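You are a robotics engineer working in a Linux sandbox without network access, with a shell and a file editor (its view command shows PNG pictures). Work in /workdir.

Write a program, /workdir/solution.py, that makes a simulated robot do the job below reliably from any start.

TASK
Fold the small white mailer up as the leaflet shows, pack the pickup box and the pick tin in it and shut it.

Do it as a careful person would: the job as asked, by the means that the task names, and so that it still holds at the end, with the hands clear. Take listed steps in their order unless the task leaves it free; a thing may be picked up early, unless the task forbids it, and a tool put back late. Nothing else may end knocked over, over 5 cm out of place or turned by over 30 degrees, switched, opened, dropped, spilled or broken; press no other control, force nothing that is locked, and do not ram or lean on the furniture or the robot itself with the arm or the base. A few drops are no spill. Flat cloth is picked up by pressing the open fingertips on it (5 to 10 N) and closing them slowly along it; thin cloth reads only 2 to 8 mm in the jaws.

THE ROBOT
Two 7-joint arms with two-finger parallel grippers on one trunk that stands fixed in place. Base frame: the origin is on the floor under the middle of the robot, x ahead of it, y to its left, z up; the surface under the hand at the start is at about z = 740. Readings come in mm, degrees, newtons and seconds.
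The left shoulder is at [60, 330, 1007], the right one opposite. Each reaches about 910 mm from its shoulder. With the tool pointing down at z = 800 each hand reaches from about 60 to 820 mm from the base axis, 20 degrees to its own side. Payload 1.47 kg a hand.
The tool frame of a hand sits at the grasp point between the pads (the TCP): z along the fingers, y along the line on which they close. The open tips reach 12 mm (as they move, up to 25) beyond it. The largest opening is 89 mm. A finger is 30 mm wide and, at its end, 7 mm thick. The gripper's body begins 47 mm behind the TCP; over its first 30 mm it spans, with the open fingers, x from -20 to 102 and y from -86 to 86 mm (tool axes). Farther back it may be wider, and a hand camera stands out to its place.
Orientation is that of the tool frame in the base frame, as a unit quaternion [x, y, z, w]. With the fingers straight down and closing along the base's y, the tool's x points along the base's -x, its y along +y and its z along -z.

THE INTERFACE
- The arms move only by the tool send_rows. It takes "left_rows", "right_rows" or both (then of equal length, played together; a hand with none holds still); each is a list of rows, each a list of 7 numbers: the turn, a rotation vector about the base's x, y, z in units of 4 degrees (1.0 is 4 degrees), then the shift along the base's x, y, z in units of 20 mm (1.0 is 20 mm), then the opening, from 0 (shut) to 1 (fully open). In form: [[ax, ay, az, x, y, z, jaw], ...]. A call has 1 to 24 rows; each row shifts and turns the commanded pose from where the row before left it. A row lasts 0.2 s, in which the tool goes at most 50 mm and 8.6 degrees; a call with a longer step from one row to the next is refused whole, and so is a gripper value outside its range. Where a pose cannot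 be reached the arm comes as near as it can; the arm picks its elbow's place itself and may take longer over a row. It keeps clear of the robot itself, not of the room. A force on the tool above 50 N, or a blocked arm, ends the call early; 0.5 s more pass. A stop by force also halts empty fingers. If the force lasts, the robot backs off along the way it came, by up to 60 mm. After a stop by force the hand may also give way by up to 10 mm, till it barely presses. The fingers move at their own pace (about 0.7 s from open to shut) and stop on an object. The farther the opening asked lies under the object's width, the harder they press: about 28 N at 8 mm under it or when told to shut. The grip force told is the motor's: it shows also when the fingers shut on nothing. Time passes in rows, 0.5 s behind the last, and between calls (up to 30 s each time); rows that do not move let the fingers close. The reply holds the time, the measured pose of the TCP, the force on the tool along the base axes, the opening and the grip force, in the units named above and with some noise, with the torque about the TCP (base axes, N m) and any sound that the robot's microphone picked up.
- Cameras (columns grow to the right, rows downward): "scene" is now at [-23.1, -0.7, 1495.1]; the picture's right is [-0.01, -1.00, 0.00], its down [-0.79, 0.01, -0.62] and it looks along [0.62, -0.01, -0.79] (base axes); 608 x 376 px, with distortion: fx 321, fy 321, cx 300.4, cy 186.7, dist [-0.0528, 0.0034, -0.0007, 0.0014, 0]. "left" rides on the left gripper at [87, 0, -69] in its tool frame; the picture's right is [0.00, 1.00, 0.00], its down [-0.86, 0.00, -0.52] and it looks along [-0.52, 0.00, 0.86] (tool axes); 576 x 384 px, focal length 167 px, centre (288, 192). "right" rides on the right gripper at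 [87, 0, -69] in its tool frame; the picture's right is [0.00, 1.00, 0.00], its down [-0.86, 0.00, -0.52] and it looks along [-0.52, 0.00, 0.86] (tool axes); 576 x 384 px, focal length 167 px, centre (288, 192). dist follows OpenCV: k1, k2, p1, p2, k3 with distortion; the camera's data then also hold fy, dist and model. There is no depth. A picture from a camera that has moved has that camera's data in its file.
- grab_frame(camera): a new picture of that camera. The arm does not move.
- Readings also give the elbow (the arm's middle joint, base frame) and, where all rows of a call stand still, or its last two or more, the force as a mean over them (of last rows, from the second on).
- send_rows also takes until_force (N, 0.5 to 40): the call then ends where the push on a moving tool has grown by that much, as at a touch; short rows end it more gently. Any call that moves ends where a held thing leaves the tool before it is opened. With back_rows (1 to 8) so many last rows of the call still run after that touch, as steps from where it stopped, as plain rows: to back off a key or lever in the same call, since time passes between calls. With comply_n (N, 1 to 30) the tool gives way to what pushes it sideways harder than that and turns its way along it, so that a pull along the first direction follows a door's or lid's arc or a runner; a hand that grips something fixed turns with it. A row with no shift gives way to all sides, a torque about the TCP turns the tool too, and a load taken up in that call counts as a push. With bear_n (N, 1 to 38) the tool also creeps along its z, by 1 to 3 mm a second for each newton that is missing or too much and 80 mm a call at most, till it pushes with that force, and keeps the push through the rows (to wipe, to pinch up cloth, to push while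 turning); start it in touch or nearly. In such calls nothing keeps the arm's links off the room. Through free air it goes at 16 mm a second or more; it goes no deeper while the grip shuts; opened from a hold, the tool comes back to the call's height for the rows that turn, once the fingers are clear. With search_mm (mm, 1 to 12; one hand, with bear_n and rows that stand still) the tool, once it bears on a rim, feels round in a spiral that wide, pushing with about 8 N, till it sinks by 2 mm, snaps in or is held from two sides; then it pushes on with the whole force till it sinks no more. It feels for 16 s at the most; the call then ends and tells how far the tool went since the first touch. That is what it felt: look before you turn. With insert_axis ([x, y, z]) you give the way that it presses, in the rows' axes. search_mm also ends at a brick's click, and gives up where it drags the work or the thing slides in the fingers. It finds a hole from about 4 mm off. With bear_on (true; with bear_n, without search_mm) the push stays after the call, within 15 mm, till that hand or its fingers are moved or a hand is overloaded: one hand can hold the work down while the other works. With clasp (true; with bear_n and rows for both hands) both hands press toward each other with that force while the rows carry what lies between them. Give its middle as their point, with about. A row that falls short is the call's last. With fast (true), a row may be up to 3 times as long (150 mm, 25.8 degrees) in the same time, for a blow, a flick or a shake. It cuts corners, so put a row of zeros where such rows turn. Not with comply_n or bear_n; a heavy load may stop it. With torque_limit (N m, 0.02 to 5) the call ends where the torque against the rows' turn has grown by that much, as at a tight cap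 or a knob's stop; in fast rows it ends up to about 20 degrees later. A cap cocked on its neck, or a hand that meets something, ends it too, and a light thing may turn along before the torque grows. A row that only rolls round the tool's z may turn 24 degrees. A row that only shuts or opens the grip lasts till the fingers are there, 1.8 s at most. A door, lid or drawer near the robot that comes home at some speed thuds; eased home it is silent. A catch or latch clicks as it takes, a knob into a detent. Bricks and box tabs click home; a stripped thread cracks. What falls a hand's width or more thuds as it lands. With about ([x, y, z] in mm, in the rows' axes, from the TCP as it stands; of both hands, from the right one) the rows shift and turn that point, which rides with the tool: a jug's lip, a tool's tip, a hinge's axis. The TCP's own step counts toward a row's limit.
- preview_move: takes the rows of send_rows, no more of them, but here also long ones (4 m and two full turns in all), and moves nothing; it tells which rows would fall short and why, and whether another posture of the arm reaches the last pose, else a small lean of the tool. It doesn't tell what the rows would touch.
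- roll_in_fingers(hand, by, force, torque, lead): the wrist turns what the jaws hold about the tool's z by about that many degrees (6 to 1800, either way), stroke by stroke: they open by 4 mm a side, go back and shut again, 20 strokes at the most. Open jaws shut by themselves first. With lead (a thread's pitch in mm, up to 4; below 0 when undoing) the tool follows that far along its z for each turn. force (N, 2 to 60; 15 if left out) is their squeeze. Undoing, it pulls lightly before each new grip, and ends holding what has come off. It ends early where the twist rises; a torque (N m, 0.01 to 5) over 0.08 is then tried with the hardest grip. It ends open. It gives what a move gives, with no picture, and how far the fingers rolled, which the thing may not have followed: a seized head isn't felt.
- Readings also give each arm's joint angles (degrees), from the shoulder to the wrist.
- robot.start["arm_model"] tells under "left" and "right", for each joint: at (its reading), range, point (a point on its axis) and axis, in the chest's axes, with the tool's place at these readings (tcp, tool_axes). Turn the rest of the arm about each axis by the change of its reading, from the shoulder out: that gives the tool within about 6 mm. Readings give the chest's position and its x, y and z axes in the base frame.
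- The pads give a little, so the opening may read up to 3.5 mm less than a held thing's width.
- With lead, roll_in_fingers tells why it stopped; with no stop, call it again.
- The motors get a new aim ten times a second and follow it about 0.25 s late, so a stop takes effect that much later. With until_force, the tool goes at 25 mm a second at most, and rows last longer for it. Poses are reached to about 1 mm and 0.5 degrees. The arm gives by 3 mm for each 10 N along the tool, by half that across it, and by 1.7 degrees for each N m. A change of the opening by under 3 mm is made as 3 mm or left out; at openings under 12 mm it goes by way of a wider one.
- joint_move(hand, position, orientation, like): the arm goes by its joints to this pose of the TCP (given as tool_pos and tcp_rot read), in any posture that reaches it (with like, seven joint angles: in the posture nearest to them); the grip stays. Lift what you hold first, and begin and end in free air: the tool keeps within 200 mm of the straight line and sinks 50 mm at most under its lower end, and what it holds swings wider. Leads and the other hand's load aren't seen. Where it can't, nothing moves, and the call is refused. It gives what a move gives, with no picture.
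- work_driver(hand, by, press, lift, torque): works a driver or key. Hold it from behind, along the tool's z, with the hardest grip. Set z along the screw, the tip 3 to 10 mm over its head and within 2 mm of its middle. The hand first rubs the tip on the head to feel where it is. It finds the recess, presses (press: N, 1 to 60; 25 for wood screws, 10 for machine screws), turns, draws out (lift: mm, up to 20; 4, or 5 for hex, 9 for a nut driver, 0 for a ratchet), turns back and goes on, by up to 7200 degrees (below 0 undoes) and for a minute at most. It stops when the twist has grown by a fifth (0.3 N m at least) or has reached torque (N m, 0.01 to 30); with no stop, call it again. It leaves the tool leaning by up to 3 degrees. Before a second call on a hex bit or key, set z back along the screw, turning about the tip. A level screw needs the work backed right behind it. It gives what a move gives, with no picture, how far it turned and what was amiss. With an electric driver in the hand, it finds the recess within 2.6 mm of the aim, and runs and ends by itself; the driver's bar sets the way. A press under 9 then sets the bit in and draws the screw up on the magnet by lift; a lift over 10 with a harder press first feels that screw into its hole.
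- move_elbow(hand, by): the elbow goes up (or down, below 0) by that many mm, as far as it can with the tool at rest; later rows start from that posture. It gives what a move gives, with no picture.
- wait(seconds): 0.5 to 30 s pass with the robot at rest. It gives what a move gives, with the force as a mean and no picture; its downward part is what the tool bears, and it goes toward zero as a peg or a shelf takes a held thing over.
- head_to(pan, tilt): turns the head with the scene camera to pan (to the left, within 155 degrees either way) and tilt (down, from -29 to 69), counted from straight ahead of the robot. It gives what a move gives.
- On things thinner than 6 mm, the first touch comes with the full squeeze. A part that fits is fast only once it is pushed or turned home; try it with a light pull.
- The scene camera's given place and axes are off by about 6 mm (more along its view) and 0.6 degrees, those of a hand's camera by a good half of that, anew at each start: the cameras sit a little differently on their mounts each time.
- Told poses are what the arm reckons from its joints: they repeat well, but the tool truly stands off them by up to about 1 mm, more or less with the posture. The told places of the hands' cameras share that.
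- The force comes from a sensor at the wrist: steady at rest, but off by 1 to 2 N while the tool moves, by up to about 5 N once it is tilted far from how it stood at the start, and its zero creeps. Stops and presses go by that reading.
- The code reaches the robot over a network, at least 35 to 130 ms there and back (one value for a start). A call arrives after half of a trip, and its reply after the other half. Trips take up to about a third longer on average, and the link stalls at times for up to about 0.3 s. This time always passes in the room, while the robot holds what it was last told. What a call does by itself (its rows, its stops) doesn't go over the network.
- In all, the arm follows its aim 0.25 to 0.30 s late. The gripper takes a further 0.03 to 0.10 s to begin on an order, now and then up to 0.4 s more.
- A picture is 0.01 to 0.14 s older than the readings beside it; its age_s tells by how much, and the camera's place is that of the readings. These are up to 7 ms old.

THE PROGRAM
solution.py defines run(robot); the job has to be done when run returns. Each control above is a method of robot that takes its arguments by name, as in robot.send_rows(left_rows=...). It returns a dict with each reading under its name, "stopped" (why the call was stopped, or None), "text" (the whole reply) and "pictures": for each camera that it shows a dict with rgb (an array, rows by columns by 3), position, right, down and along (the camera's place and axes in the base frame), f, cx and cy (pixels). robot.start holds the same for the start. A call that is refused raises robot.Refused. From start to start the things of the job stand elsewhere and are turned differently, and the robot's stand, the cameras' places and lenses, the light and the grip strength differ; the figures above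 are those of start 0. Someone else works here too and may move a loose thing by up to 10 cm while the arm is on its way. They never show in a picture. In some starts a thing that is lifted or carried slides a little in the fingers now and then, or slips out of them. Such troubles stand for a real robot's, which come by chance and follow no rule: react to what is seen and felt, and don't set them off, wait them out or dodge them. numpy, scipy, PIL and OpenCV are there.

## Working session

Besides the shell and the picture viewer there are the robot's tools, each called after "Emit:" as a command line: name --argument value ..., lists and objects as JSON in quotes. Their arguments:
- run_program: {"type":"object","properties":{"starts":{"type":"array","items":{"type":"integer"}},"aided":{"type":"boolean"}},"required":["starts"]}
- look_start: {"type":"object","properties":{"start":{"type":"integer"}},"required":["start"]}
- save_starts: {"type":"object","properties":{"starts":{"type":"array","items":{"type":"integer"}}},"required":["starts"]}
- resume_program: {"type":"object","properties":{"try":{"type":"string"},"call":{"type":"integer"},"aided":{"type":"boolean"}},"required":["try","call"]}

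Start 0 reads:
time_s: 0.0
left_tool_pos: [470.2, 644.0, 999.5]
left_tcp_rot: [0.0, 1.0, -0.001, 0.001]
left_contact_force: [0.0, 0.0, 0.0]
left_moment: [0.0, 0.0, 0.0]
left_width: 88.8
left_grip_force: 0.1
left_joint angles: [-34.6, 7.8, -3.1, 102.1, 0.6, 70.0, 142.1]
left_elbow: [134.0, 384.1, 1290.1]
right_tool_pos: [499.0, -293.6, 1009.7]
right_tcp_rot: [-0.001, 1.0, 0.0, 0.0]
right_contact_force: [0.0, 0.0, 0.0]
right_moment: [0.0, 0.0, 0.0]
right_width: 88.8
right_grip_force: 0.0
right_joint angles: [-81.0, -32.0, 71.0, 115.8, 30.9, 77.7, 159.6]
right_elbow: [86.9, -183.0, 1263.9]
chest position: [-0.1, 0.1, 1007.0]
chest axes: [[1.0, 0.0, 0.0], [0.0, 1.0, 0.0], [0.0, 0.0, 1.0]]
head pan, tilt: [-0.5, 51.8]
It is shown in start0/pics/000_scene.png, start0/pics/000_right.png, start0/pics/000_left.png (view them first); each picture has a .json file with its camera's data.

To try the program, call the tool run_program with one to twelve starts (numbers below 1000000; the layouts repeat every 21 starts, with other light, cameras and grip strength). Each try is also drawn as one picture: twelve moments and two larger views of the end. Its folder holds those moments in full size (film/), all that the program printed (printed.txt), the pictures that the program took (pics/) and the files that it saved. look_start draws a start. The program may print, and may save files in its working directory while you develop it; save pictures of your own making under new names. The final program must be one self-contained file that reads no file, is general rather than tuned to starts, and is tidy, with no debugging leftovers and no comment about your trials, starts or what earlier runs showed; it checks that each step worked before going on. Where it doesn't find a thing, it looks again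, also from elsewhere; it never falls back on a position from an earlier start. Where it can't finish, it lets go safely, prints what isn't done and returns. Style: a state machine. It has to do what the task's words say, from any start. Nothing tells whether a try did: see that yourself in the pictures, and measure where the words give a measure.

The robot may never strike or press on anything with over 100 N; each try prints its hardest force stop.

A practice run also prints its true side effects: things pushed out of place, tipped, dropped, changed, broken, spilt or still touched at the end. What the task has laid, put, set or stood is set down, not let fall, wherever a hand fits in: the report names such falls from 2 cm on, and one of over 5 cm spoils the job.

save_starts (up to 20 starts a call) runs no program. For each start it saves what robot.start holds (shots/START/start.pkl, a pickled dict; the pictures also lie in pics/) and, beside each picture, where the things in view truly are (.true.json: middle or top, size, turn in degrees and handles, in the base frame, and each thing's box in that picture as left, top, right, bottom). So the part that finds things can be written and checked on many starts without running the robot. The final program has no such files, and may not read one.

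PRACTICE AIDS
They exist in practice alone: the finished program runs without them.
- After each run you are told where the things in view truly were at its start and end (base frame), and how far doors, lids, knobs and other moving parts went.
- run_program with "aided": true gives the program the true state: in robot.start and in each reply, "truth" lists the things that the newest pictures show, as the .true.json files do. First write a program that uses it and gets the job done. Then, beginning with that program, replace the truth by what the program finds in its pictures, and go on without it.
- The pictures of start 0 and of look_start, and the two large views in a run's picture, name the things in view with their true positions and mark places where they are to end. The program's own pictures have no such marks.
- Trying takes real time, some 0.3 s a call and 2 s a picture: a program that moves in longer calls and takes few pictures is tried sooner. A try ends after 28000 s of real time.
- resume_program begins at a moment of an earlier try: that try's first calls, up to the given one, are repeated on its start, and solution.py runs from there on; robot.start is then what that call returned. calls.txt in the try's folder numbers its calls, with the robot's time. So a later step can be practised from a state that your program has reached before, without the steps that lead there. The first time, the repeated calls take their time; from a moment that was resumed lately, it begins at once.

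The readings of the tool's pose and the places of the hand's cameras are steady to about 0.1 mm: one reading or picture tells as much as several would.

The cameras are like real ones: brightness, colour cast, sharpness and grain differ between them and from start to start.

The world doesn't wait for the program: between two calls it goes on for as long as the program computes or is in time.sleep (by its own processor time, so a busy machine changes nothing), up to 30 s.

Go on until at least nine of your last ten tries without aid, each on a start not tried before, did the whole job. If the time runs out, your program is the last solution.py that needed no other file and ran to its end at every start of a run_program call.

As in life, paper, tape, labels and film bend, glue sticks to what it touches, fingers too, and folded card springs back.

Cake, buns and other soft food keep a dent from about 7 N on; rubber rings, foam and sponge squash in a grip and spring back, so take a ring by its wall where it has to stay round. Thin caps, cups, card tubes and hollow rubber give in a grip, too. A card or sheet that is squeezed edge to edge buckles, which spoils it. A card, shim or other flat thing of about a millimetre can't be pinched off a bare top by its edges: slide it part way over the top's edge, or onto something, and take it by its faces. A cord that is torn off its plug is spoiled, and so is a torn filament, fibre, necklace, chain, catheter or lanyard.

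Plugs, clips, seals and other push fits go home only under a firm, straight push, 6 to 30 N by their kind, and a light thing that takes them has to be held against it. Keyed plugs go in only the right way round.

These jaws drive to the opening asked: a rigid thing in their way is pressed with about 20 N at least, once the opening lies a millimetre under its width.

```bash
cd /workdir; ls -laR . | head -50; cat start0/pics/*.json; nproc; free -g; python3 -V
```

```text
.:
total 16
drwxr-xr-x  4 agent agent 4096 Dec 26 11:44 .
drwxr-xr-x 22 root  root  4096 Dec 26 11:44 ..
drwxr-xr-x  2 agent agent 4096 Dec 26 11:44 pics
drwxr-xr-x  3 agent agent 4096 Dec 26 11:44 start0

./pics:
total 8
drwxr-xr-x 2 agent agent 4096 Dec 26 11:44 .
drwxr-xr-x 4 agent agent 4096 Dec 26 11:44 ..

./start0:
total 12
drwxr-xr-x 3 agent agent 4096 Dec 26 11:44 .
drwxr-xr-x 4 agent agent 4096 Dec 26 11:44 ..
drwxr-xr-x 2 agent agent 4096 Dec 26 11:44 pics

./start0/pics:
total 884
drwxr-xr-x 2 agent agent   4096 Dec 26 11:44 .
drwxr-xr-x 3 agent agent   4096 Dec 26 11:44 ..
-rw-r--r-- 1 agent agent    193 Jan  1  1970 000_left.json
-rw-r--r-- 1 agent agent 276478 Jan  1  1970 000_left.png
-rw-r--r-- 1 agent agent    196 Jan  1  1970 000_right.json
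-rw-r--r-- 1 agent agent 301366 Jan  1  1970 000_right.png
-rw-r--r-- 1 agent agent    270 Jan  1  1970 000_scene.json
-rw-r--r-- 1 agent agent 299081 Jan  1  1970 000_scene.png
{"position": [384.4, 644.1, 1067.6], "right": [0.0004, 1.0, -0.0023], "down": [0.8547, 0.0009, 0.5191], "along": [0.5191, -0.0021, -0.8547], "f": 166.9, "cx": 288.0, "cy": 192.0, "age_s": 0.03}{"position": [412.3, -293.3, 1080.2], "right": [-0.0001, 1.0, -0.0007], "down": [0.8563, 0.0005, 0.5166], "along": [0.5166, -0.0005, -0.8563], "f": 166.9, "cx": 288.0, "cy": 192.0, "age_s": 0.027}{"position": [-23.1, -0.7, 1495.1], "right": [-0.0091, -1.0, 0.0], "down": [-0.786, 0.0071, -0.6182], "along": [0.6181, -0.0056, -0.786], "f": 321.0, "cx": 300.4, "cy": 186.7, "fy": 321.0, "dist": [-0.0528, 0.0034, -0.0007, 0.0014, 0], "model": "radial", "age_s": 0.019}2
               total        used        free      shared  buff/cache   available
Mem:               3           0           3           0           0           3
Swap:              0           0           0
Python 3.13.15
```

View /workdir/start0/pics/000_scene.png

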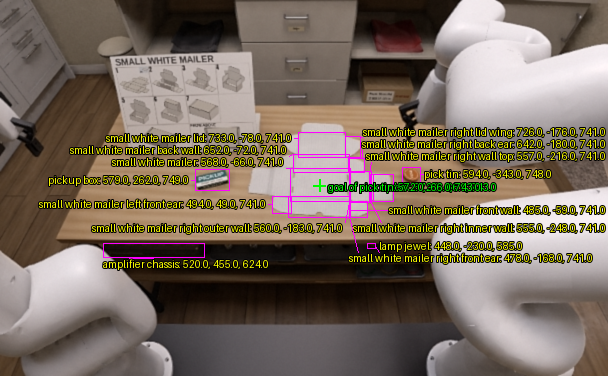

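View /workdir/start0/pics/000_right.png

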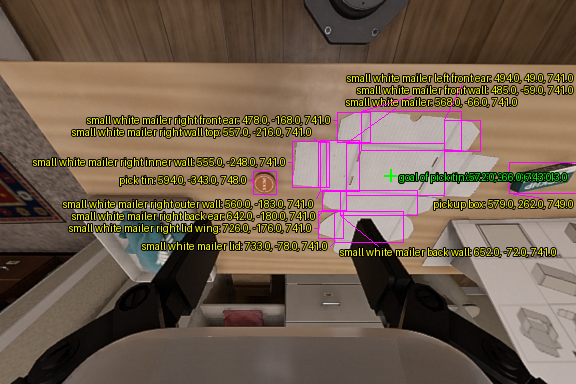

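View /workdir/start0/pics/000_left.png

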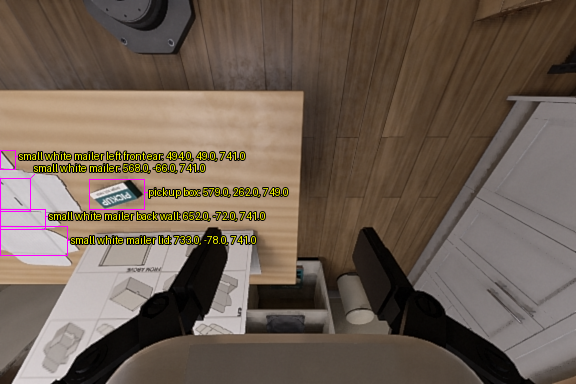

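Emit:
save_starts --starts '[0,1,2,3,4,5,6,7,8,9,10,11,12,13,14,15,16,17,18,19]'

```text
shots/0: start.pkl, pics/000_scene.true.json, pics/000_right.true.json, pics/000_left.true.json
shots/1: start.pkl, pics/000_scene.true.json, pics/000_right.true.json, pics/000_left.true.json
shots/2: start.pkl, pics/000_scene.true.json, pics/000_right.true.json, pics/000_left.true.json
shots/3: start.pkl, pics/000_scene.true.json, pics/000_right.true.json, pics/000_left.true.json
shots/4: start.pkl, pics/000_scene.true.json, pics/000_right.true.json, pics/000_left.true.json
shots/5: start.pkl, pics/000_scene.true.json, pics/000_right.true.json, pics/000_left.true.json
shots/6: start.pkl, pics/000_scene.true.json, pics/000_right.true.json, pics/000_left.true.json
shots/7: start.pkl, pics/000_scene.true.json, pics/000_right.true.json, pics/000_left.true.json
shots/8: start.pkl, pics/000_scene.true.json, pics/000_right.true.json, pics/000_left.true.json
shots/9: start.pkl, pics/000_scene.true.json, pics/000_right.true.json, pics/000_left.true.json
shots/10: start.pkl, pics/000_scene.true.json, pics/000_right.true.json, pics/000_left.true.json
shots/11: start.pkl, pics/000_scene.true.json, pics/000_right.true.json, pics/000_left.true.json
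shots/12: start.pkl, pics/000_scene.true.json, pics/000_right.true.json, pics/000_left.true.json
shots/13: start.pkl, pics/000_scene.true.json, pics/000_right.true.json, pics/000_left.true.json
shots/14: start.pkl, pics/000_scene.true.json, pics/000_right.true.json, pics/000_left.true.json
shots/15: start.pkl, pics/000_scene.true.json, pics/000_right.true.json, pics/000_left.true.json
shots/16: start.pkl, pics/000_scene.true.json, pics/000_right.true.json, pics/000_left.true.json
shots/17: start.pkl, pics/000_scene.true.json, pics/000_right.true.json, pics/000_left.true.json
shots/18: start.pkl, pics/000_scene.true.json, pics/000_right.true.json, pics/000_left.true.json
shots/19: start.pkl, pics/000_scene.true.json, pics/000_right.true.json, pics/000_left.true.json
```

```bash
cd /workdir; ls shots/0 shots/0/pics; cat shots/0/pics/000_scene.true.json; echo; python3 -c "
import pickle
d=pickle.load(open('shots/0/start.pkl','rb'))
for k,v in d.items():
    if k!='pictures': print(k, v)
print(d['pictures'].keys(), d['pictures']['scene'].keys())
"
```

```text
shots/0:
pics
start.pkl

shots/0/pics:
000_left.json
000_left.png
000_left.true.json
000_right.json
000_right.png
000_right.true.json
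000_scene.json
000_scene.png
000_scene.true.json
{"time_s": 0.0, "things": [{"name": "small white mailer", "centre": [568.0, -66.0, 741.0], "size": [176.0, 108.0, 3.0], "yaw": -94.0, "tilt": 0, "foot_top_z": [740.0, 743.0], "box": [290, 168, 350, 201]}, {"name": "pickup box", "centre": [579.0, 262.0, 749.0], "size": [92.0, 42.0, 19.0], "yaw": -73.0, "tilt": 0, "foot_top_z": [740.0, 759.0], "box": [195, 169, 229, 190]}, {"name": "small white mailer inside", "top": [572.0, -66.0, 743.0], "size": [132.0, 81.0], "yaw": -94.0}, {"name": "pick tin", "centre": [594.0, -343.0, 748.0], "size": [50.0, 50.0, 16.0], "yaw": -3.0, "tilt": 0, "foot_top_z": [740.0, 756.0], "box": [402, 167, 420, 183]}, {"name": "small white mailer right inner wall", "centre": [555.0, -248.0, 741.0], "handles": [[553.0, -269.0, 741.0]], "moves": "turns", "axis": [-1.0, 0.07, 0.0], "pivot": [557.0, -219.0, 741.0], "now": 0.0, "shut_open": [90.0, 0.0], "box": [370, 174, 393, 201]}, {"name": "small white mailer right wall top", "centre": [557.0, -216.0, 741.0], "moves": "turns", "axis": [-1.0, 0.07, 0.0], "pivot": [557.0, -212.0, 741.0], "now": 0.0, "shut_open": [90.0, 0.0], "box": [369, 174, 373, 201]}, {"name": "small white mailer right outer wall", "centre": [560.0, -183.0, 741.0], "moves": "turns", "axis": [-1.0, 0.07, 0.0], "pivot": [562.0, -154.0, 741.0], "now": -0.0, "shut_open": [90.0, 0.0], "box": [349, 171, 371, 202]}, {"name": "small white mailer right front ear", "centre": [478.0, -168.0, 741.0], "handles": [[481.0, -186.0, 741.0]], "moves": "turns", "axis": [-1.0, 0.07, 0.0], "pivot": [478.0, -144.0, 741.0], "now": -0.0, "shut_open": [90.0, 0.0], "box": [349, 201, 367, 217]}, {"name": "small white mailer right back ear", "centre": [642.0, -180.0, 741.0], "handles": [[637.0, -198.0, 741.0]], "moves":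 "turns", "axis": [-1.0, 0.07, 0.0], "pivot": [646.0, -157.0, 741.0], "now": 0.0, "shut_open": [90.0, 0.0], "box": [348, 158, 364, 172]}, {"name": "small white mailer front wall", "centre": [485.0, -59.0, 741.0], "moves": "turns", "axis": [0.07, 1.0, 0.0], "pivot": [514.0, -62.0, 741.0], "now": 0.0, "shut_open": [90.0, 0.0], "box": [288, 196, 350, 217]}, {"name": "small white mailer right lid wing", "centre": [726.0, -176.0, 741.0], "handles": [[736.0, -197.0, 741.0]], "moves": "turns", "axis": [-1.0, 0.07, 0.0], "pivot": [726.0, -155.0, 741.0], "now": 0.0, "shut_open": [90.0, 0.0], "box": [345, 136, 360, 157]}, {"name": "small white mailer back wall", "centre": [652.0, -72.0, 741.0], "moves": "turns", "axis": [-0.07, -1.0, 0.0], "pivot": [622.0, -70.0, 741.0], "now": -0.0, "shut_open": [90.0, 0.0], "box": [293, 154, 349, 172]}, {"name": "small white mailer lid", "centre": [733.0, -78.0, 741.0], "moves": "turns", "axis": [-0.07, -1.0, 0.0], "pivot": [681.0, -74.0, 741.0], "now": -0.0, "shut_open": [90.0, 0.0], "box": [298, 132, 345, 157]}, {"name": "lamp jewel", "centre": [448.0, -230.0, 585.0], "size": [22.0, 22.0, 20.0], "yaw": -90.0, "tilt": 0, "foot_top_z": [575.0, 595.0], "box": [367, 243, 375, 248]}, {"name": "small white mailer left front ear", "centre": [494.0, 49.0, 741.0], "handles": [[500.0, 67.0, 741.0]], "moves": "turns", "axis": [1.0, -0.07, 0.0], "pivot": [491.0, 25.0, 741.0], "now": -0.0, "shut_open": [90.0, 0.0], "box": [272, 196, 291, 213]}, {"name": "amplifier chassis", "centre": [520.0, 455.0, 624.0], "size": [300.0, 220.0, 108.0], "yaw": -90.0, "tilt": 0, "foot_top_z": [570.0, 678.0], "box": [103, 243, 204, 257]}]}
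stopped None
text time_s: 0.0
left_tool_pos: [470.2, 644.0, 999.5]
left_tcp_rot: [0.0, 1.0, -0.001, 0.001]
left_contact_force: [0.0, 0.0, 0.0]
left_moment: [0.0, 0.0, 0.0]
left_width: 88.8
left_grip_force: 0.1
left_joint angles: [-34.6, 7.8, -3.1, 102.1, 0.6, 70.0, 142.1]
left_elbow: [134.0, 384.1, 1290.1]
right_tool_pos: [499.0, -293.6, 1009.7]
right_tcp_rot: [-0.001, 1.0, 0.0, 0.0]
right_contact_force: [0.0, 0.0, 0.0]
right_moment: [0.0, 0.0, 0.0]
right_width: 88.8
right_grip_force: 0.0
right_joint angles: [-81.0, -32.0, 71.0, 115.8, 30.9, 77.7, 159.6]
right_elbow: [86.9, -183.0, 1263.9]
chest position: [-0.1, 0.1, 1007.0]
chest axes: [[1.0, 0.0, 0.0], [0.0, 1.0, 0.0], [0.0, 0.0, 1.0]]
head pan, tilt: [-0.5, 51.8]
time_s 0.0
left_tool_pos [470.2, 644.0, 999.5]
left_tcp_rot [0.0, 1.0, -0.001, 0.001]
left_contact_force [0.0, 0.0, 0.0]
left_moment [0.0, 0.0, 0.0]
left_width 88.8
left_grip_force 0.1
left_joint angles [-34.6, 7.8, -3.1, 102.1, 0.6, 70.0, 142.1]
left_elbow [134.0, 384.1, 1290.1]
right_tool_pos [499.0, -293.6, 1009.7]
right_tcp_rot [-0.001, 1.0, 0.0, 0.0]
right_contact_force [0.0, 0.0, 0.0]
right_moment [0.0, 0.0, 0.0]
right_width 88.8
right_grip_force 0.0
right_joint angles [-81.0, -32.0, 71.0, 115.8, 30.9, 77.7, 159.6]
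right_elbow [86.9, -183.0, 1263.9]
chest position [-0.1, 0.1, 1007.0]
chest axes [[1.0, 0.0, 0.0], [0.0, 1.0, 0.0], [0.0, 0.0, 1.0]]
head pan, tilt [-0.5, 51.8]
arm_model {'left': {'at': [-34.57, 7.82, -3.14, 102.14, 0.64, 70.0, 142.12], 'range': [[-175.0, 175.0], [-116.0, 118.0], [-175.0, 175.0], [-3.0, 181.0], [-175.0, 175.0], [-95.0, 178.0], [-175.0, 175.0]], 'point': [[60.0, 330.0, 0.0], [60.0, 330.0, 0.0], [92.8, 352.6, 290.3], [133.9, 384.5, 283.1], [409.5, 597.7, 239.1], [409.5, 597.7, 239.1], [469.7, 644.2, 142.2]], 'axis': [[0.0, 0.0, -1.0], [-0.5675, 0.8234, 0.0], [-0.112, -0.0772, -0.9907], [-0.6113, 0.7914, 0.0074], [-0.7423, -0.5766, 0.3412], [-0.6143, 0.789, -0.003], [-0.0026, 0.0018, 1.0]], 'slides': [False, False, False, False, False, False, False], 'tcp': [470.1, 643.9, -7.6], 'tool_axes': [[-1.0, -0.0004, -0.0026], [-0.0004, 1.0, -0.0018], [0.0026, -0.0018, -1.0]]}, 'right': {'at': [-81.01, -32.05, 71.01, 115.76, 30.89, 77.74, 159.56], 'range': [[-175.0, 175.0], [-116.0, 118.0], [-175.0, 175.0], [-3.0, 181.0], [-175.0, 175.0], [-95.0, 178.0], [-175.0, 175.0]], 'point': [[60.0, -330.0, 0.0], [60.0, -330.0, 0.0], [35.7, -176.4, 248.3], [87.0, -183.0, 257.4], [427.9, -267.1, 249.5], [427.9, -267.1, 249.5], [499.1, -293.5, 152.5]], 'axis': [[0.0, 0.0, 1.0], [0.9877, 0.1562, 0.0], [-0.0829, 0.5241, 0.8476], [0.1963, 0.8424, -0.5018], [0.916, -0.3402, -0.2128], [0.3481, 0.9375, -0.0001], [-0.0005, 0.0, -1.0]], 'slides': [False, False, False, False, False, False, False], 'tcp': [499.0, -293.5, 2.7], 'tool_axes': [[-1.0, -0.0011, 0.0005], [-0.0011, 1.0, 0.0], [-0.0005, 0.0, -1.0]]}}
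dict_keys(['scene', 'right', 'left']) dict_keys(['position', 'right', 'down', 'along', 'f', 'cx', 'cy', 'fy', 'dist', 'model', 'age_s', 'rgb'])
```

Emit:
save_starts --starts '[20]'

```text
shots/20: start.pkl, pics/000_scene.true.json, pics/000_right.true.json, pics/000_left.true.json
```

```bash
cd /workdir; mkdir -p v; cat > mont.py <<'E'
import pickle, cv2, numpy as np, json
ims=[]
for s in range(21):
    d=pickle.load(open(f'shots/{s}/start.pkl','rb'))
    im=d['pictures']['scene']['rgb'][30:280,60:540,::-1].copy()
    cv2.putText(im,str(s),(5,20),0,0.7,(0,255,255),2)
    ims.append(im)
    T={}
    for c in ('scene','left','right'):
        for t in json.load(open(f'shots/{s}/pics/000_{c}.true.json'))['things']: T[t['name']]=t
    out=[]
    for n in ('small white mailer','small white mailer inside','pickup box','pick tin'):
        t=T.get(n)
        out.append(None if t is None else (t.get('centre',t.get('top')),t['size'],t['yaw']))
    print(s,out,[n for n in T if 'mailer' not in n and 'pick' not in n], d['left_tool_pos'], d['right_tool_pos'])
for k in range(2):
    a=ims[k*12:k*12+12]
    while len(a)%3: a.append(np.zeros_like(ims[0]))
    cv2.imwrite(f'v/m{k}.png',np.vstack([np.hstack(a[i:i+3]) for i in range(0,len(a),3)]))
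E
python3 mont.py
```

```text
0 [([568.0, -66.0, 741.0], [176.0, 108.0, 3.0], -94.0), ([572.0, -66.0, 743.0], [132.0, 81.0], -94.0), ([579.0, 262.0, 749.0], [92.0, 42.0, 19.0], -73.0), ([594.0, -343.0, 748.0], [50.0, 50.0, 16.0], -3.0)] ['lamp jewel', 'amplifier chassis'] [470.2, 644.0, 999.5] [499.0, -293.6, 1009.7]
1 [([601.0, -127.0, 741.0], [176.0, 108.0, 3.0], -80.0), ([605.0, -126.0, 743.0], [132.0, 81.0], -80.0), ([706.0, 223.0, 749.0], [92.0, 42.0, 19.0], -77.0), ([650.0, -378.0, 748.0], [50.0, 50.0, 16.0], 11.0)] [] [388.6, 53.7, 1083.9] [396.4, -238.9, 1083.4]
2 [([598.0, 25.0, 741.0], [176.0, 108.0, 3.0], -113.0), ([602.0, 23.0, 743.0], [132.0, 81.0], -113.0), ([598.0, 282.0, 749.0], [92.0, 42.0, 19.0], -78.0), ([583.0, -277.0, 748.0], [50.0, 50.0, 16.0], 15.0)] [] [414.2, 206.0, 1036.5] [575.1, -173.0, 975.6]
3 [([604.0, -25.0, 741.0], [176.0, 108.0, 3.0], -84.0), ([608.0, -24.0, 743.0], [132.0, 81.0], -84.0), ([601.0, 291.0, 749.0], [92.0, 42.0, 19.0], -113.0), ([610.0, -289.0, 748.0], [50.0, 50.0, 16.0], 17.0)] ['lamp jewel'] [416.6, 201.8, 1052.2] [459.2, -213.0, 980.4]
4 [([460.0, -77.0, 741.0], [176.0, 108.0, 3.0], -69.0), ([464.0, -75.0, 743.0], [132.0, 81.0], -69.0), ([501.0, 240.0, 749.0], [92.0, 42.0, 19.0], -112.0), ([542.0, -350.0, 748.0], [50.0, 50.0, 16.0], 16.0)] [] [382.5, 81.8, 1080.7] [415.0, -204.7, 1063.7]
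5 [([603.0, -8.0, 741.0], [176.0, 108.0, 3.0], -69.0), ([606.0, -6.0, 743.0], [132.0, 81.0], -69.0), ([653.0, 334.0, 749.0], [92.0, 42.0, 19.0], -101.0), ([602.0, -258.0, 748.0], [50.0, 50.0, 16.0], -9.0)] [] [416.0, 202.6, 1030.6] [427.5, -178.5, 1077.5]
6 [([613.0, -157.0, 741.0], [176.0, 108.0, 3.0], -42.0), ([615.0, -154.0, 743.0], [132.0, 81.0], -42.0), ([624.0, 210.0, 749.0], [92.0, 42.0, 19.0], -84.0), ([610.0, -398.0, 748.0], [50.0, 50.0, 16.0], 17.0)] ['amplifier chassis'] [502.8, 595.4, 982.4] [374.9, -271.6, 1083.3]
7 [([574.0, -57.0, 741.0], [176.0, 108.0, 3.0], -95.0), ([578.0, -57.0, 743.0], [132.0, 81.0], -95.0), ([635.0, 258.0, 749.0], [92.0, 42.0, 19.0], -74.0), ([640.0, -342.0, 748.0], [50.0, 50.0, 16.0], 30.0)] [] [444.8, 128.4, 1024.8] [590.4, -273.7, 998.9]
8 [([488.0, -56.0, 741.0], [176.0, 108.0, 3.0], -110.0), ([492.0, -58.0, 743.0], [132.0, 81.0], -110.0), ([550.0, 235.0, 749.0], [92.0, 42.0, 19.0], -75.0), ([503.0, -335.0, 748.0], [50.0, 50.0, 16.0], 15.0)] [] [443.5, 132.1, 1006.2] [398.5, -235.2, 1046.9]
9 [([599.0, -135.0, 741.0], [176.0, 108.0, 3.0], -90.0), ([603.0, -135.0, 743.0], [132.0, 81.0], -90.0), ([603.0, 231.0, 749.0], [92.0, 42.0, 19.0], -111.0), ([622.0, -406.0, 748.0], [50.0, 50.0, 16.0], 3.0)] [] [488.2, 83.7, 1059.0] [438.3, -285.6, 1026.9]
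10 [([592.0, -48.0, 741.0], [176.0, 108.0, 3.0], -119.0), ([596.0, -50.0, 743.0], [132.0, 81.0], -119.0), ([627.0, 282.0, 749.0], [92.0, 42.0, 19.0], -71.0), ([619.0, -276.0, 748.0], [50.0, 50.0, 16.0], 34.0)] ['preamp valve'] [447.4, 118.7, 983.1] [340.4, -616.3, 999.3]
11 [([477.0, 61.0, 741.0], [176.0, 108.0, 3.0], -75.0), ([481.0, 62.0, 743.0], [132.0, 81.0], -75.0), ([517.0, 435.0, 749.0], [92.0, 42.0, 19.0], -95.0), ([517.0, -207.0, 748.0], [50.0, 50.0, 16.0], 10.0)] ['amplifier chassis'] [304.9, 647.2, 979.9] [384.1, -76.6, 1062.5]
12 [([585.0, -64.0, 741.0], [176.0, 108.0, 3.0], -113.0), ([589.0, -65.0, 743.0], [132.0, 81.0], -113.0), ([581.0, 257.0, 749.0], [92.0, 42.0, 19.0], -89.0), ([560.0, -340.0, 748.0], [50.0, 50.0, 16.0], 17.0)] [] [444.6, 129.6, 1008.4] [416.5, -201.2, 1062.9]
13 [([545.0, 4.0, 741.0], [176.0, 108.0, 3.0], -95.0), ([549.0, 4.0, 743.0], [132.0, 81.0], -95.0), ([581.0, 384.0, 749.0], [92.0, 42.0, 19.0], -105.0), ([580.0, -260.0, 748.0], [50.0, 50.0, 16.0], 0.0)] [] [483.2, 287.2, 1007.2] [439.8, -145.4, 1066.2]
14 [([568.0, 80.0, 741.0], [176.0, 108.0, 3.0], 147.0), ([566.0, 77.0, 743.0], [132.0, 81.0], 147.0), ([577.0, 349.0, 749.0], [92.0, 42.0, 19.0], -105.0), ([569.0, -256.0, 748.0], [50.0, 50.0, 16.0], 1.0)] [] [423.0, 187.8, 1062.9] [443.0, -134.0, 1048.7]
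15 [([492.0, -144.0, 741.0], [176.0, 108.0, 3.0], -53.0), ([495.0, -142.0, 743.0], [132.0, 81.0], -53.0), ([542.0, 209.0, 749.0], [92.0, 42.0, 19.0], -119.0), ([509.0, -405.0, 748.0], [50.0, 50.0, 16.0], 17.0)] [] [448.6, 111.8, 1020.1] [382.7, -259.3, 1082.2]
16 [([471.0, -55.0, 741.0], [176.0, 108.0, 3.0], -97.0), ([475.0, -56.0, 743.0], [132.0, 81.0], -97.0), ([539.0, 278.0, 749.0], [92.0, 42.0, 19.0], -98.0), ([532.0, -305.0, 748.0], [50.0, 50.0, 16.0], 9.0)] [] [436.0, 155.2, 1002.3] [406.1, -222.1, 1039.3]
17 [([554.0, -9.0, 741.0], [176.0, 108.0, 3.0], -107.0), ([558.0, -10.0, 743.0], [132.0, 81.0], -107.0), ([599.0, 374.0, 749.0], [92.0, 42.0, 19.0], -75.0), ([591.0, -258.0, 748.0], [50.0, 50.0, 16.0], 11.0)] [] [432.2, 165.9, 998.6] [479.0, -189.9, 978.6]
18 [([511.0, -25.0, 741.0], [176.0, 108.0, 3.0], -99.0), ([515.0, -26.0, 743.0], [132.0, 81.0], -99.0), ([515.0, 314.0, 749.0], [92.0, 42.0, 19.0], -84.0), ([503.0, -298.0, 748.0], [50.0, 50.0, 16.0], -18.0)] [] [411.6, 211.6, 1020.4] [430.3, -170.2, 1047.4]
19 [([569.0, -111.0, 741.0], [176.0, 108.0, 3.0], -82.0), ([573.0, -111.0, 743.0], [132.0, 81.0], -82.0), ([610.0, 199.0, 749.0], [92.0, 42.0, 19.0], -77.0), ([636.0, -392.0, 748.0], [50.0, 50.0, 16.0], 12.0)] [] [385.4, 67.8, 1057.0] [377.9, -267.3, 1082.4]
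20 [([563.0, 43.0, 741.0], [176.0, 108.0, 3.0], -90.0), ([567.0, 43.0, 743.0], [132.0, 81.0], -90.0), ([575.0, 418.0, 749.0], [92.0, 42.0, 19.0], -91.0), ([580.0, -210.0, 748.0], [50.0, 50.0, 16.0], 0.0)] [] [379.1, 265.5, 1082.3] [451.5, -98.9, 1043.9]
```

View /workdir/v/m0.png

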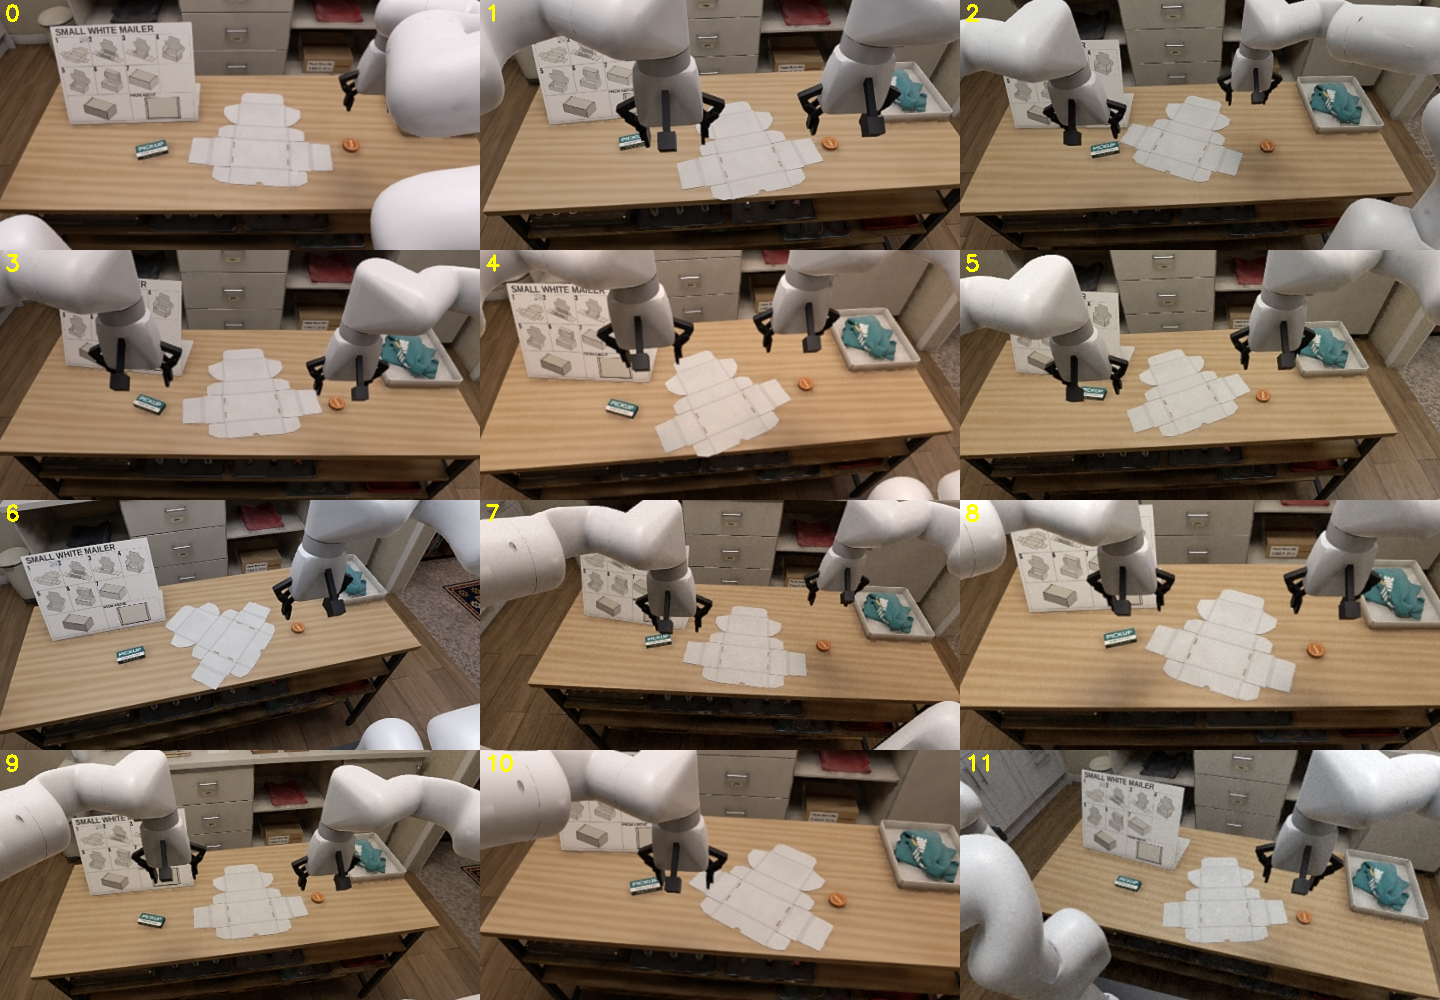

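View /workdir/v/m1.png

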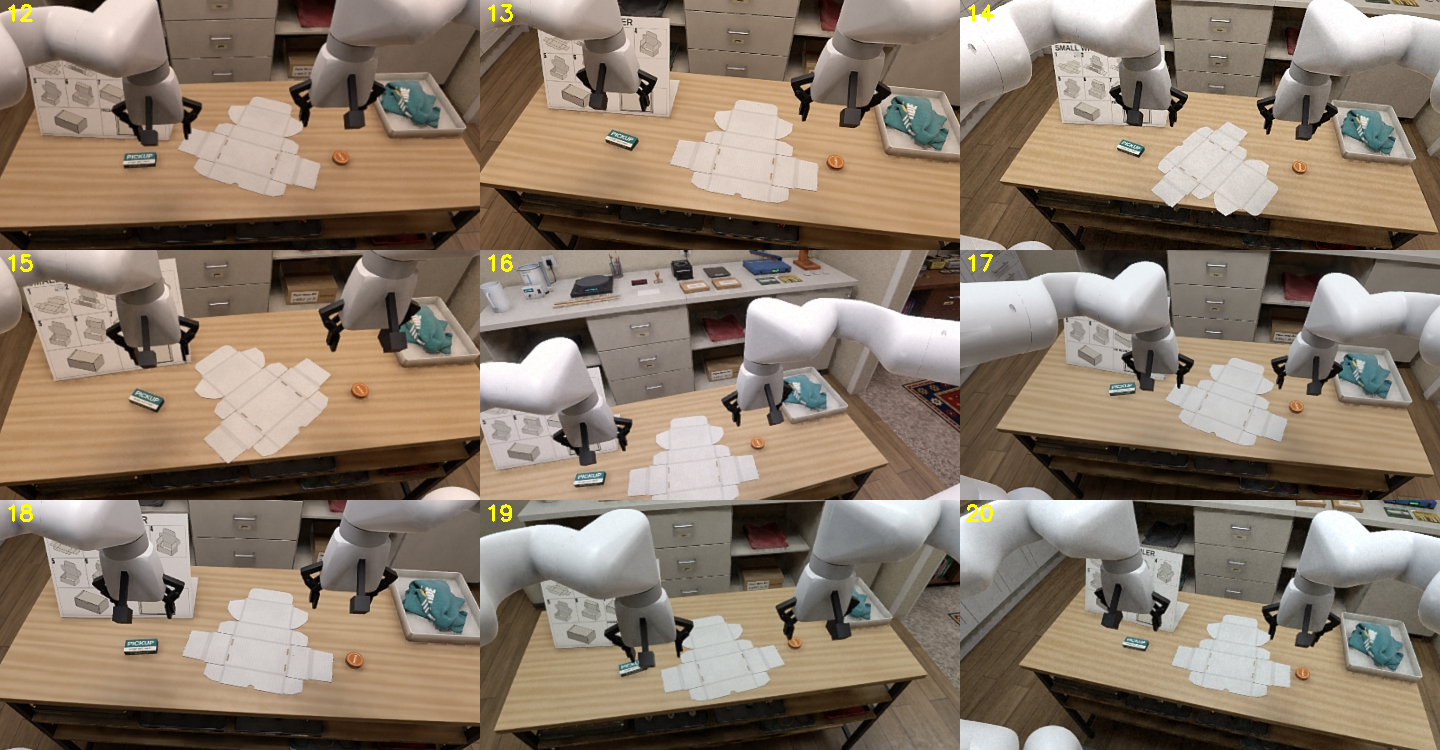

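```bash
cd /workdir; cat > lib.py <<'E'
import numpy as np, cv2, math
from scipy.spatial.transform import Rotation as Rot
def A(*a): return np.array(a,float)
def unit(v): v=np.asarray(v,float); return v/np.linalg.norm(v)
def rotv(axis,deg): return Rot.from_rotvec(unit(axis)*math.radians(deg)).as_matrix()
DOWN=np.diag([-1.,1,-1])
class Bot:
    def __init__(s,robot):
        s.r=robot; s.last=robot.start
        s.p={h:np.array(s.last[h+'_tool_pos'],float) for h in('left','right')}
        s.R={h:Rot.from_quat(s.last[h+'_tcp_rot']).as_matrix() for h in('left','right')}
        s.j={h:s.last[h+'_width']/89 for h in('left','right')}
    def meas(s,h): return np.array(s.last[h+'_tool_pos'],float),Rot.from_quat(s.last[h+'_tcp_rot']).as_matrix()
    def go(s,goals,mm=40,deg=7,**kw):
        n=1
        G={}
        for h,(p,R,j) in goals.items():
            p=s.p[h] if p is None else np.asarray(p,float); R=s.R[h] if R is None else R; j=s.j[h] if j is None else j
            rv=np.degrees(Rot.from_matrix(R@s.R[h].T).as_rotvec()); d=p-s.p[h]
            n=max(n,math.ceil(np.linalg.norm(d)/mm),math.ceil(np.linalg.norm(rv)/deg))
            G[h]=(p,R,j,rv,d)
        k=0
        while k<n:
            m=min(24,n-k)
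            rows={h+'_rows':[list(g[3]/n/4)+list(g[4]/n/20)+[min(1,g[2])]]*m for h,g in G.items()}
            s.last=s.r.send_rows(**rows,**kw); k+=m
            if s.last['stopped']: print('STOP',s.last['stopped']); break
        for h,g in G.items():
            s.p[h],s.R[h],s.j[h]=g[:3]
            if s.last['stopped']: s.p[h],s.R[h]=s.meas(h)
        return s.last
def cam_pose(pos,look,right):
    """tool pose that puts the hand camera at pos looking along look"""
    a=unit(look); r=unit(np.asarray(right,float)-a*np.dot(right,a)); d=np.cross(a,r)
    C=np.column_stack([r,d,a]); Ct=np.column_stack([[0,1,0],[-.856,0,-.517],[-.517,0,.856]])
    R=C@Ct.T
    return np.asarray(pos)-R@A(87,0,-69),Rot.from_matrix(R).as_matrix()
E
cat lib.py > solution.py; cat >> solution.py <<'E'
def run(robot):
    b=Bot(robot)
    def snap(c,name):
        r=robot.grab_frame(camera=c); p=r['pictures'][c]
        print(name,{k:v for k,v in p.items() if k!='rgb'})
    for pos,look in (((600,430,1000),(1,0,-.55)),((680,480,960),(1,0,-.4)),((680,330,960),(1,0,-.4)),((660,400,880),(1,0,-.4))):
        p,R=cam_pose(pos,look,(0,1,0))
        print(p)
        r=b.go({'left':(p-A(40,0,0),R,1)}); print(r['text'], r['pictures'].keys())
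        snap('left','l')
    b.go({'left':((450,500,1000),DOWN,1)})
    for p in ((560,-66,900),(500,-66,850),(690,-66,850),(560,-180,830)):
        r=b.go({'right':(p,DOWN,1)})
        snap('right','r')
    snap('scene','s')
E
```

```text
(no output)
```

```bash
cd /workdir; python3 -c "
import pickle,cv2,numpy as np
d=pickle.load(open('shots/0/start.pkl','rb'))
im=d['pictures']['scene']['rgb'][45:165,100:270,::-1]
cv2.imwrite('v/a.png',cv2.resize(im,None,fx=7,fy=7,interpolation=cv2.INTER_CUBIC))
p=d['pictures']['scene']
for u,v in ((128,153),(258,150)):
    r=np.array(p['along'])+np.array(p['right'])*(u-p['cx'])/p['f']+np.array(p['down'])*(v-p['cy'])/p['f']
    print(np.array(p['position'])+r*(740-p['position'][2])/r[2])
"
```

```text
[715.67121131 555.05116069 740.        ]
[725.50217839 131.96428535 740.        ]
```

View /workdir/v/a.png

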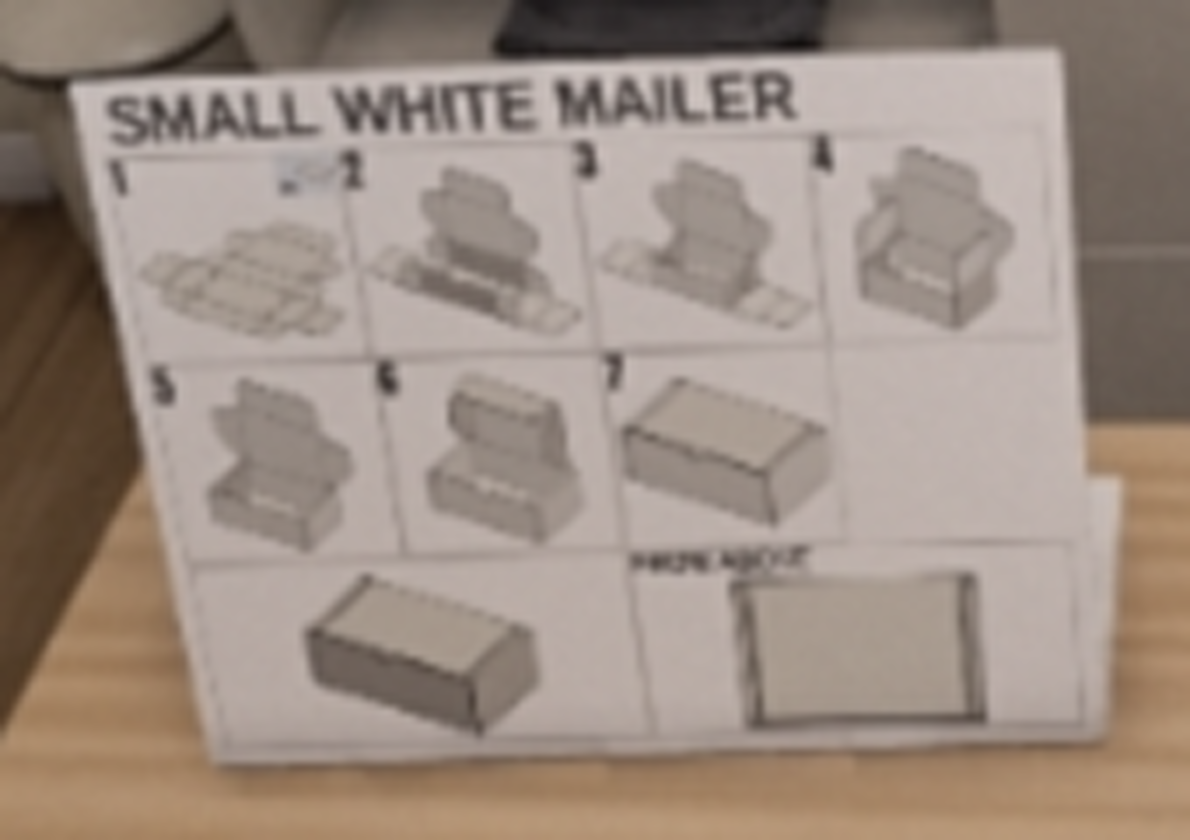

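```bash
cd /workdir; cat lib.py > solution.py; cat >> solution.py <<'E'
def run(robot):
    b=Bot(robot)
    def snap(c,name):
        r=robot.grab_frame(camera=c); p=r['pictures'][c]
        print(name,{k:v for k,v in p.items() if k!='rgb'})
    for pos,look in (((560,400,1000),(1,0,-.5)),((620,460,1010),(1,0,-.4)),((620,270,1010),(1,0,-.4)),((590,400,900),(1,0,-.4))):
        p,R=cam_pose(pos,look,(0,1,0))
        print(p)
        r=b.go({'left':(p,R,1)}); print(r['text'], r['pictures'].keys())
        snap('left','l')
    b.go({'left':((450,500,1000),DOWN,1)})
    for p in ((560,-66,900),(530,-66,800),(720,-66,820),(560,-190,790)):
        r=b.go({'right':(p,rotv((0,1,0),20)@DOWN,1)})
        snap('right','r')
    b.go({'right':((450,-450,1000),DOWN,1)})
    snap('scene','s')
E
```

```text
(no output)
```

Emit:
run_program --starts '[0]' --aided true

```text
start 0: the program ran to its end; ended at 20 s after 19 calls; force stops 0; side effects: none; picture: runs/003_start0/film.png
truly, at the start (base frame, mm): small white mailer middle [568.0, -66.0, 741.0], turned -94.0 degrees; pickup box middle [579.0, 262.0, 749.0], turned -73.0 degrees; small white mailer inside top [572.0, -66.0, 743.0], turned -94.0 degrees; pick tin middle [594.0, -343.0, 748.0], turned -3.0 degrees; small white mailer right inner wall middle [555.0, -248.0, 741.0], turned to 0.0 degrees (shut 90.0, open 0.0); small white mailer right wall top middle [557.0, -216.0, 741.0], turned to 0.0 degrees (shut 90.0, open 0.0); small white mailer right outer wall middle [560.0, -183.0, 741.0], turned to -0.0 degrees (shut 90.0, open 0.0); small white mailer right front ear middle [478.0, -168.0, 741.0], turned to -0.0 degrees (shut 90.0, open 0.0); small white mailer right back ear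 middle [642.0, -180.0, 741.0], turned to 0.0 degrees (shut 90.0, open 0.0); small white mailer front wall middle [485.0, -59.0, 741.0], turned to 0.0 degrees (shut 90.0, open 0.0); small white mailer right lid wing middle [726.0, -176.0, 741.0], turned to 0.0 degrees (shut 90.0, open 0.0); small white mailer back wall middle [652.0, -72.0, 741.0], turned to -0.0 degrees (shut 90.0, open 0.0); small white mailer lid middle [733.0, -78.0, 741.0], turned to -0.0 degrees (shut 90.0, open 0.0); lamp jewel middle [448.0, -230.0, 585.0], turned -90.0 degrees; small white mailer left front ear middle [494.0, 49.0, 741.0], turned to -0.0 degrees (shut 90.0, open 0.0); amplifier chassis middle [520.0, 455.0, 624.0], turned -90.0 degrees
truly, at the end (base frame, mm): small white mailer middle [568.0, -66.0, 741.0], turned -94.0 degrees; pickup box middle [579.0, 262.0, 749.0], turned -73.0 degrees; small white mailer inside top [572.0, -66.0, 743.0], turned -94.0 degrees; pick tin middle [594.0, -343.0, 748.0], turned -3.0 degrees; small white mailer right inner wall middle [555.0, -248.0, 741.0], turned to 0.0 degrees (shut 90.0, open 0.0); small white mailer right front ear middle [478.0, -168.0, 741.0], turned to -0.0 degrees (shut 90.0, open 0.0); amplifier chassis middle [520.0, 455.0, 624.0], turned -90.0 degrees; mailer leaflet middle [794.0, 346.0, 873.0], turned -88.0 degrees; small white mailer right wall top middle [557.0, -216.0, 741.0], turned to 0.0 degrees (shut 90.0, open 0.0); small white mailer right outer wall middle [560.0, -183.0, 741.0], turned to -0.0 degrees (shut 90.0, open 0.0)
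truly, parts that move: small white mailer right inner wall turns from 90 (shut) to 0 (open) degrees: 0 at the start, 0 to 0 on the way, 0 at the end; small white mailer right wall top turns from 90 (shut) to 0 (open) degrees: 0 at the start, 0 to 0 on the way, 0 at the end; small white mailer right outer wall turns from 90 (shut) to 0 (open) degrees: -0 at the start, -0 to -0 on the way, -0 at the end; small white mailer right front ear turns from 90 (shut) to 0 (open) degrees: -0 at the start, -0 to -0 on the way, -0 at the end; small white mailer right back ear turns from 90 (shut) to 0 (open) degrees: 0 at the start, 0 to 0 on the way, 0 at the end; small white mailer front wall turns from 90 (shut) to 0 (open) degrees: 0 at the start, 0 to 0 on the way, 0 at the end; small white mailer right lid wing turns from 90 (shut) to 0 (open) degrees: 0 at the start, 0 to 0 on the way, 0 at the end; small white mailer back wall turns from 90 (shut) to 0 (open) degrees: -0 at the start, -0 to -0 on the way, -0 at the end
38, 1.    , 0.0016]), 'down': array([ 0.3725, -0.003 ,  0.928 ]), 'along': array([ 0.928 , -0.0029, -0.3725]), 'f': 166.9, 'cx': 288.0, 'cy': 192.0, 'age_s': 0.041}
[701.0110872  400.         897.38336699]
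time_s: 8.0
left_tool_pos: [700.7, 399.6, 897.5]
left_tcp_rot: [0.002, 0.948, 0.001, 0.317]
left_contact_force: [0.1, 0.0, -0.1]
left_moment: [0.01, 0.01, 0.0]
left_width: 88.8
left_grip_force: 0.0
left_joint angles: [10.9, 22.6, -14.8, 114.9, 46.0, 8.5, 135.3]
left_elbow: [219.0, 313.0, 1258.0]
right_tool_pos: [499.0, -293.6, 1009.7]
right_tcp_rot: [-0.001, 1.0, 0.0, 0.0]
right_contact_force: [0.1, 0.0, -0.1]
right_moment: [0.01, 0.01, 0.0]
right_width: 88.8
right_grip_force: 0.1
right_joint angles: [-81.0, -32.0, 71.0, 115.7, 30.9, 77.7, 159.6]
right_elbow: [86.9, -183.0, 1263.9]
left joints allow a turn about the tool's z of: [360.0, -50.0]
chest position: [-0.1, 0.1, 1007.0]
chest axes: [[1.0, 0.0, 0.0], [0.0, 1.0, 0.0], [0.0, 0.0, 1.0]]
head pan, tilt: [-0.5, 51.8] dict_keys([])
l {'position': array([590.8, 399.7, 899.8]), 'right': array([0.0033, 1.    , 0.0024]), 'down': array([ 0.372 , -0.0034,  0.9283]), 'along': array([ 0.9282, -0.0021, -0.372 ]), 'f': 166.9, 'cx': 288.0, 'cy': 192.0, 'age_s': 0.024}
r {'position': array([502.9, -65.8, 995. ]), 'right': array([-0.0017,  1.    , -0.0018]), 'down': array([0.9814, 0.0021, 0.192 ]), 'along': array([ 0.1921, -0.0015, -0.9814]), 'f': 166.9, 'cx': 288.0, 'cy': 192.0, 'age_s': 0.03}
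r {'position': array([471.8, -66.6, 895.9]), 'right': array([-4.e-04,  1.e+00,  2.e-03]), 'down': array([0.9813, 0.    , 0.1924]), 'along': array([ 0.1924,  0.002 , -0.9813]), 'f': 166.9, 'cx': 288.0, 'cy': 192.0, 'age_s': 0.018}
r {'position': array([536. , -65.1, 902.9]), 'right': array([-5.7e-03,  1.0e+00,  6.0e-04]), 'down': array([0.9812, 0.0054, 0.1929]), 'along': array([ 0.1929,  0.0017, -0.9812]), 'f': 166.9, 'cx': 288.0, 'cy': 192.0, 'age_s': 0.027}
r {'position': array([ 375.6, -189.8,  872.4]), 'right': array([-0.0041,  1.    ,  0.003 ]), 'down': array([0.9809, 0.0034, 0.1945]), 'along': array([ 0.1945,  0.0037, -0.9809]), 'f': 166.9, 'cx': 288.0, 'cy': 192.0, 'age_s': 0.024}
s {'position': array([-2.3100e+01, -7.0000e-01,  1.4951e+03]), 'right': array([-0.0091, -1.    ,  0.    ]), 'down': array([-0.786 ,  0.0072, -0.6182]), 'along': array([ 0.6181, -0.0057, -0.786 ]), 'f': 321.0, 'cx': 300.4, 'cy': 186.7, 'fy': 321.0, 'dist': array([-0.0528,  0.0034, -0.0007,  0.0014,  0.    ]), 'model': 'radial', 'age_s': 0.04}
```

```bash
cd /workdir; ls runs/003_start0 runs/003_start0/*/; cat runs/003_start0/calls.txt | cut -c1-200; cd runs/003_start0/pics; python3 -c "
import cv2,glob,numpy as np
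f=sorted(glob.glob('*left.png'));print(f)
ims=[cv2.resize(cv2.imread(x)[::-1,::-1],None,fx=1.6,fy=1.6,interpolation=cv2.INTER_CUBIC) for x in f[-4:]]
cv2.imwrite('/workdir/v/a.png',np.vstack([np.hstack(ims[:2]),np.hstack(ims[2:])]))
f=sorted(glob.glob('*right.png'));print(f)
ims=[cv2.resize(cv2.imread(x)[::-1,::-1],None,fx=1.6,fy=1.6,interpolation=cv2.INTER_CUBIC) for x in f[-4:]]
cv2.imwrite('/workdir/v/b.png',np.vstack([np.hstack(ims[:2]),np.hstack(ims[2:])]))
"
```

```text
runs/003_start0:
calls.txt
film
film.png
pics
printed.txt
solution.py

runs/003_start0/film/:
00_0s.png
01_0s.png
02_5s.png
03_5s.png
04_12s.png
05_12s.png
06_20s.png
07_20s.png
08_20s.png
09_20s.png
10_20s.png
11_20s.png

runs/003_start0/pics/:
000_left.json
000_left.png
000_right.json
000_right.png
000_scene.json
000_scene.png
002_left.json
002_left.png
004_left.json
004_left.png
007_left.json
007_left.png
009_left.json
009_left.png
013_right.json
013_right.png
015_right.json
015_right.png
017_right.json
017_right.png
019_right.json
019_right.png
022_scene.json
022_scene.png
1 2.3 s send_rows
2 2.4 s grab_frame
3 3.6 s send_rows
4 3.7 s grab_frame
5 5.5 s send_rows
6 5.5 s grab_frame
7 8.0 s send_rows
8 8.1 s grab_frame
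9 10.4 s send_rows
10 12.5 s send_rows
11 12.6 s grab_frame
12 13.8 s send_rows
13 13.8 s grab_frame
14 15.3 s send_rows
15 15.3 s grab_frame
16 17.2 s send_rows
17 17.2 s grab_frame
18 19.8 s send_rows
19 19.9 s grab_frame
['000_left.png', '002_left.png', '004_left.png', '007_left.png', '009_left.png']
['000_right.png', '013_right.png', '015_right.png', '017_right.png', '019_right.png']
```

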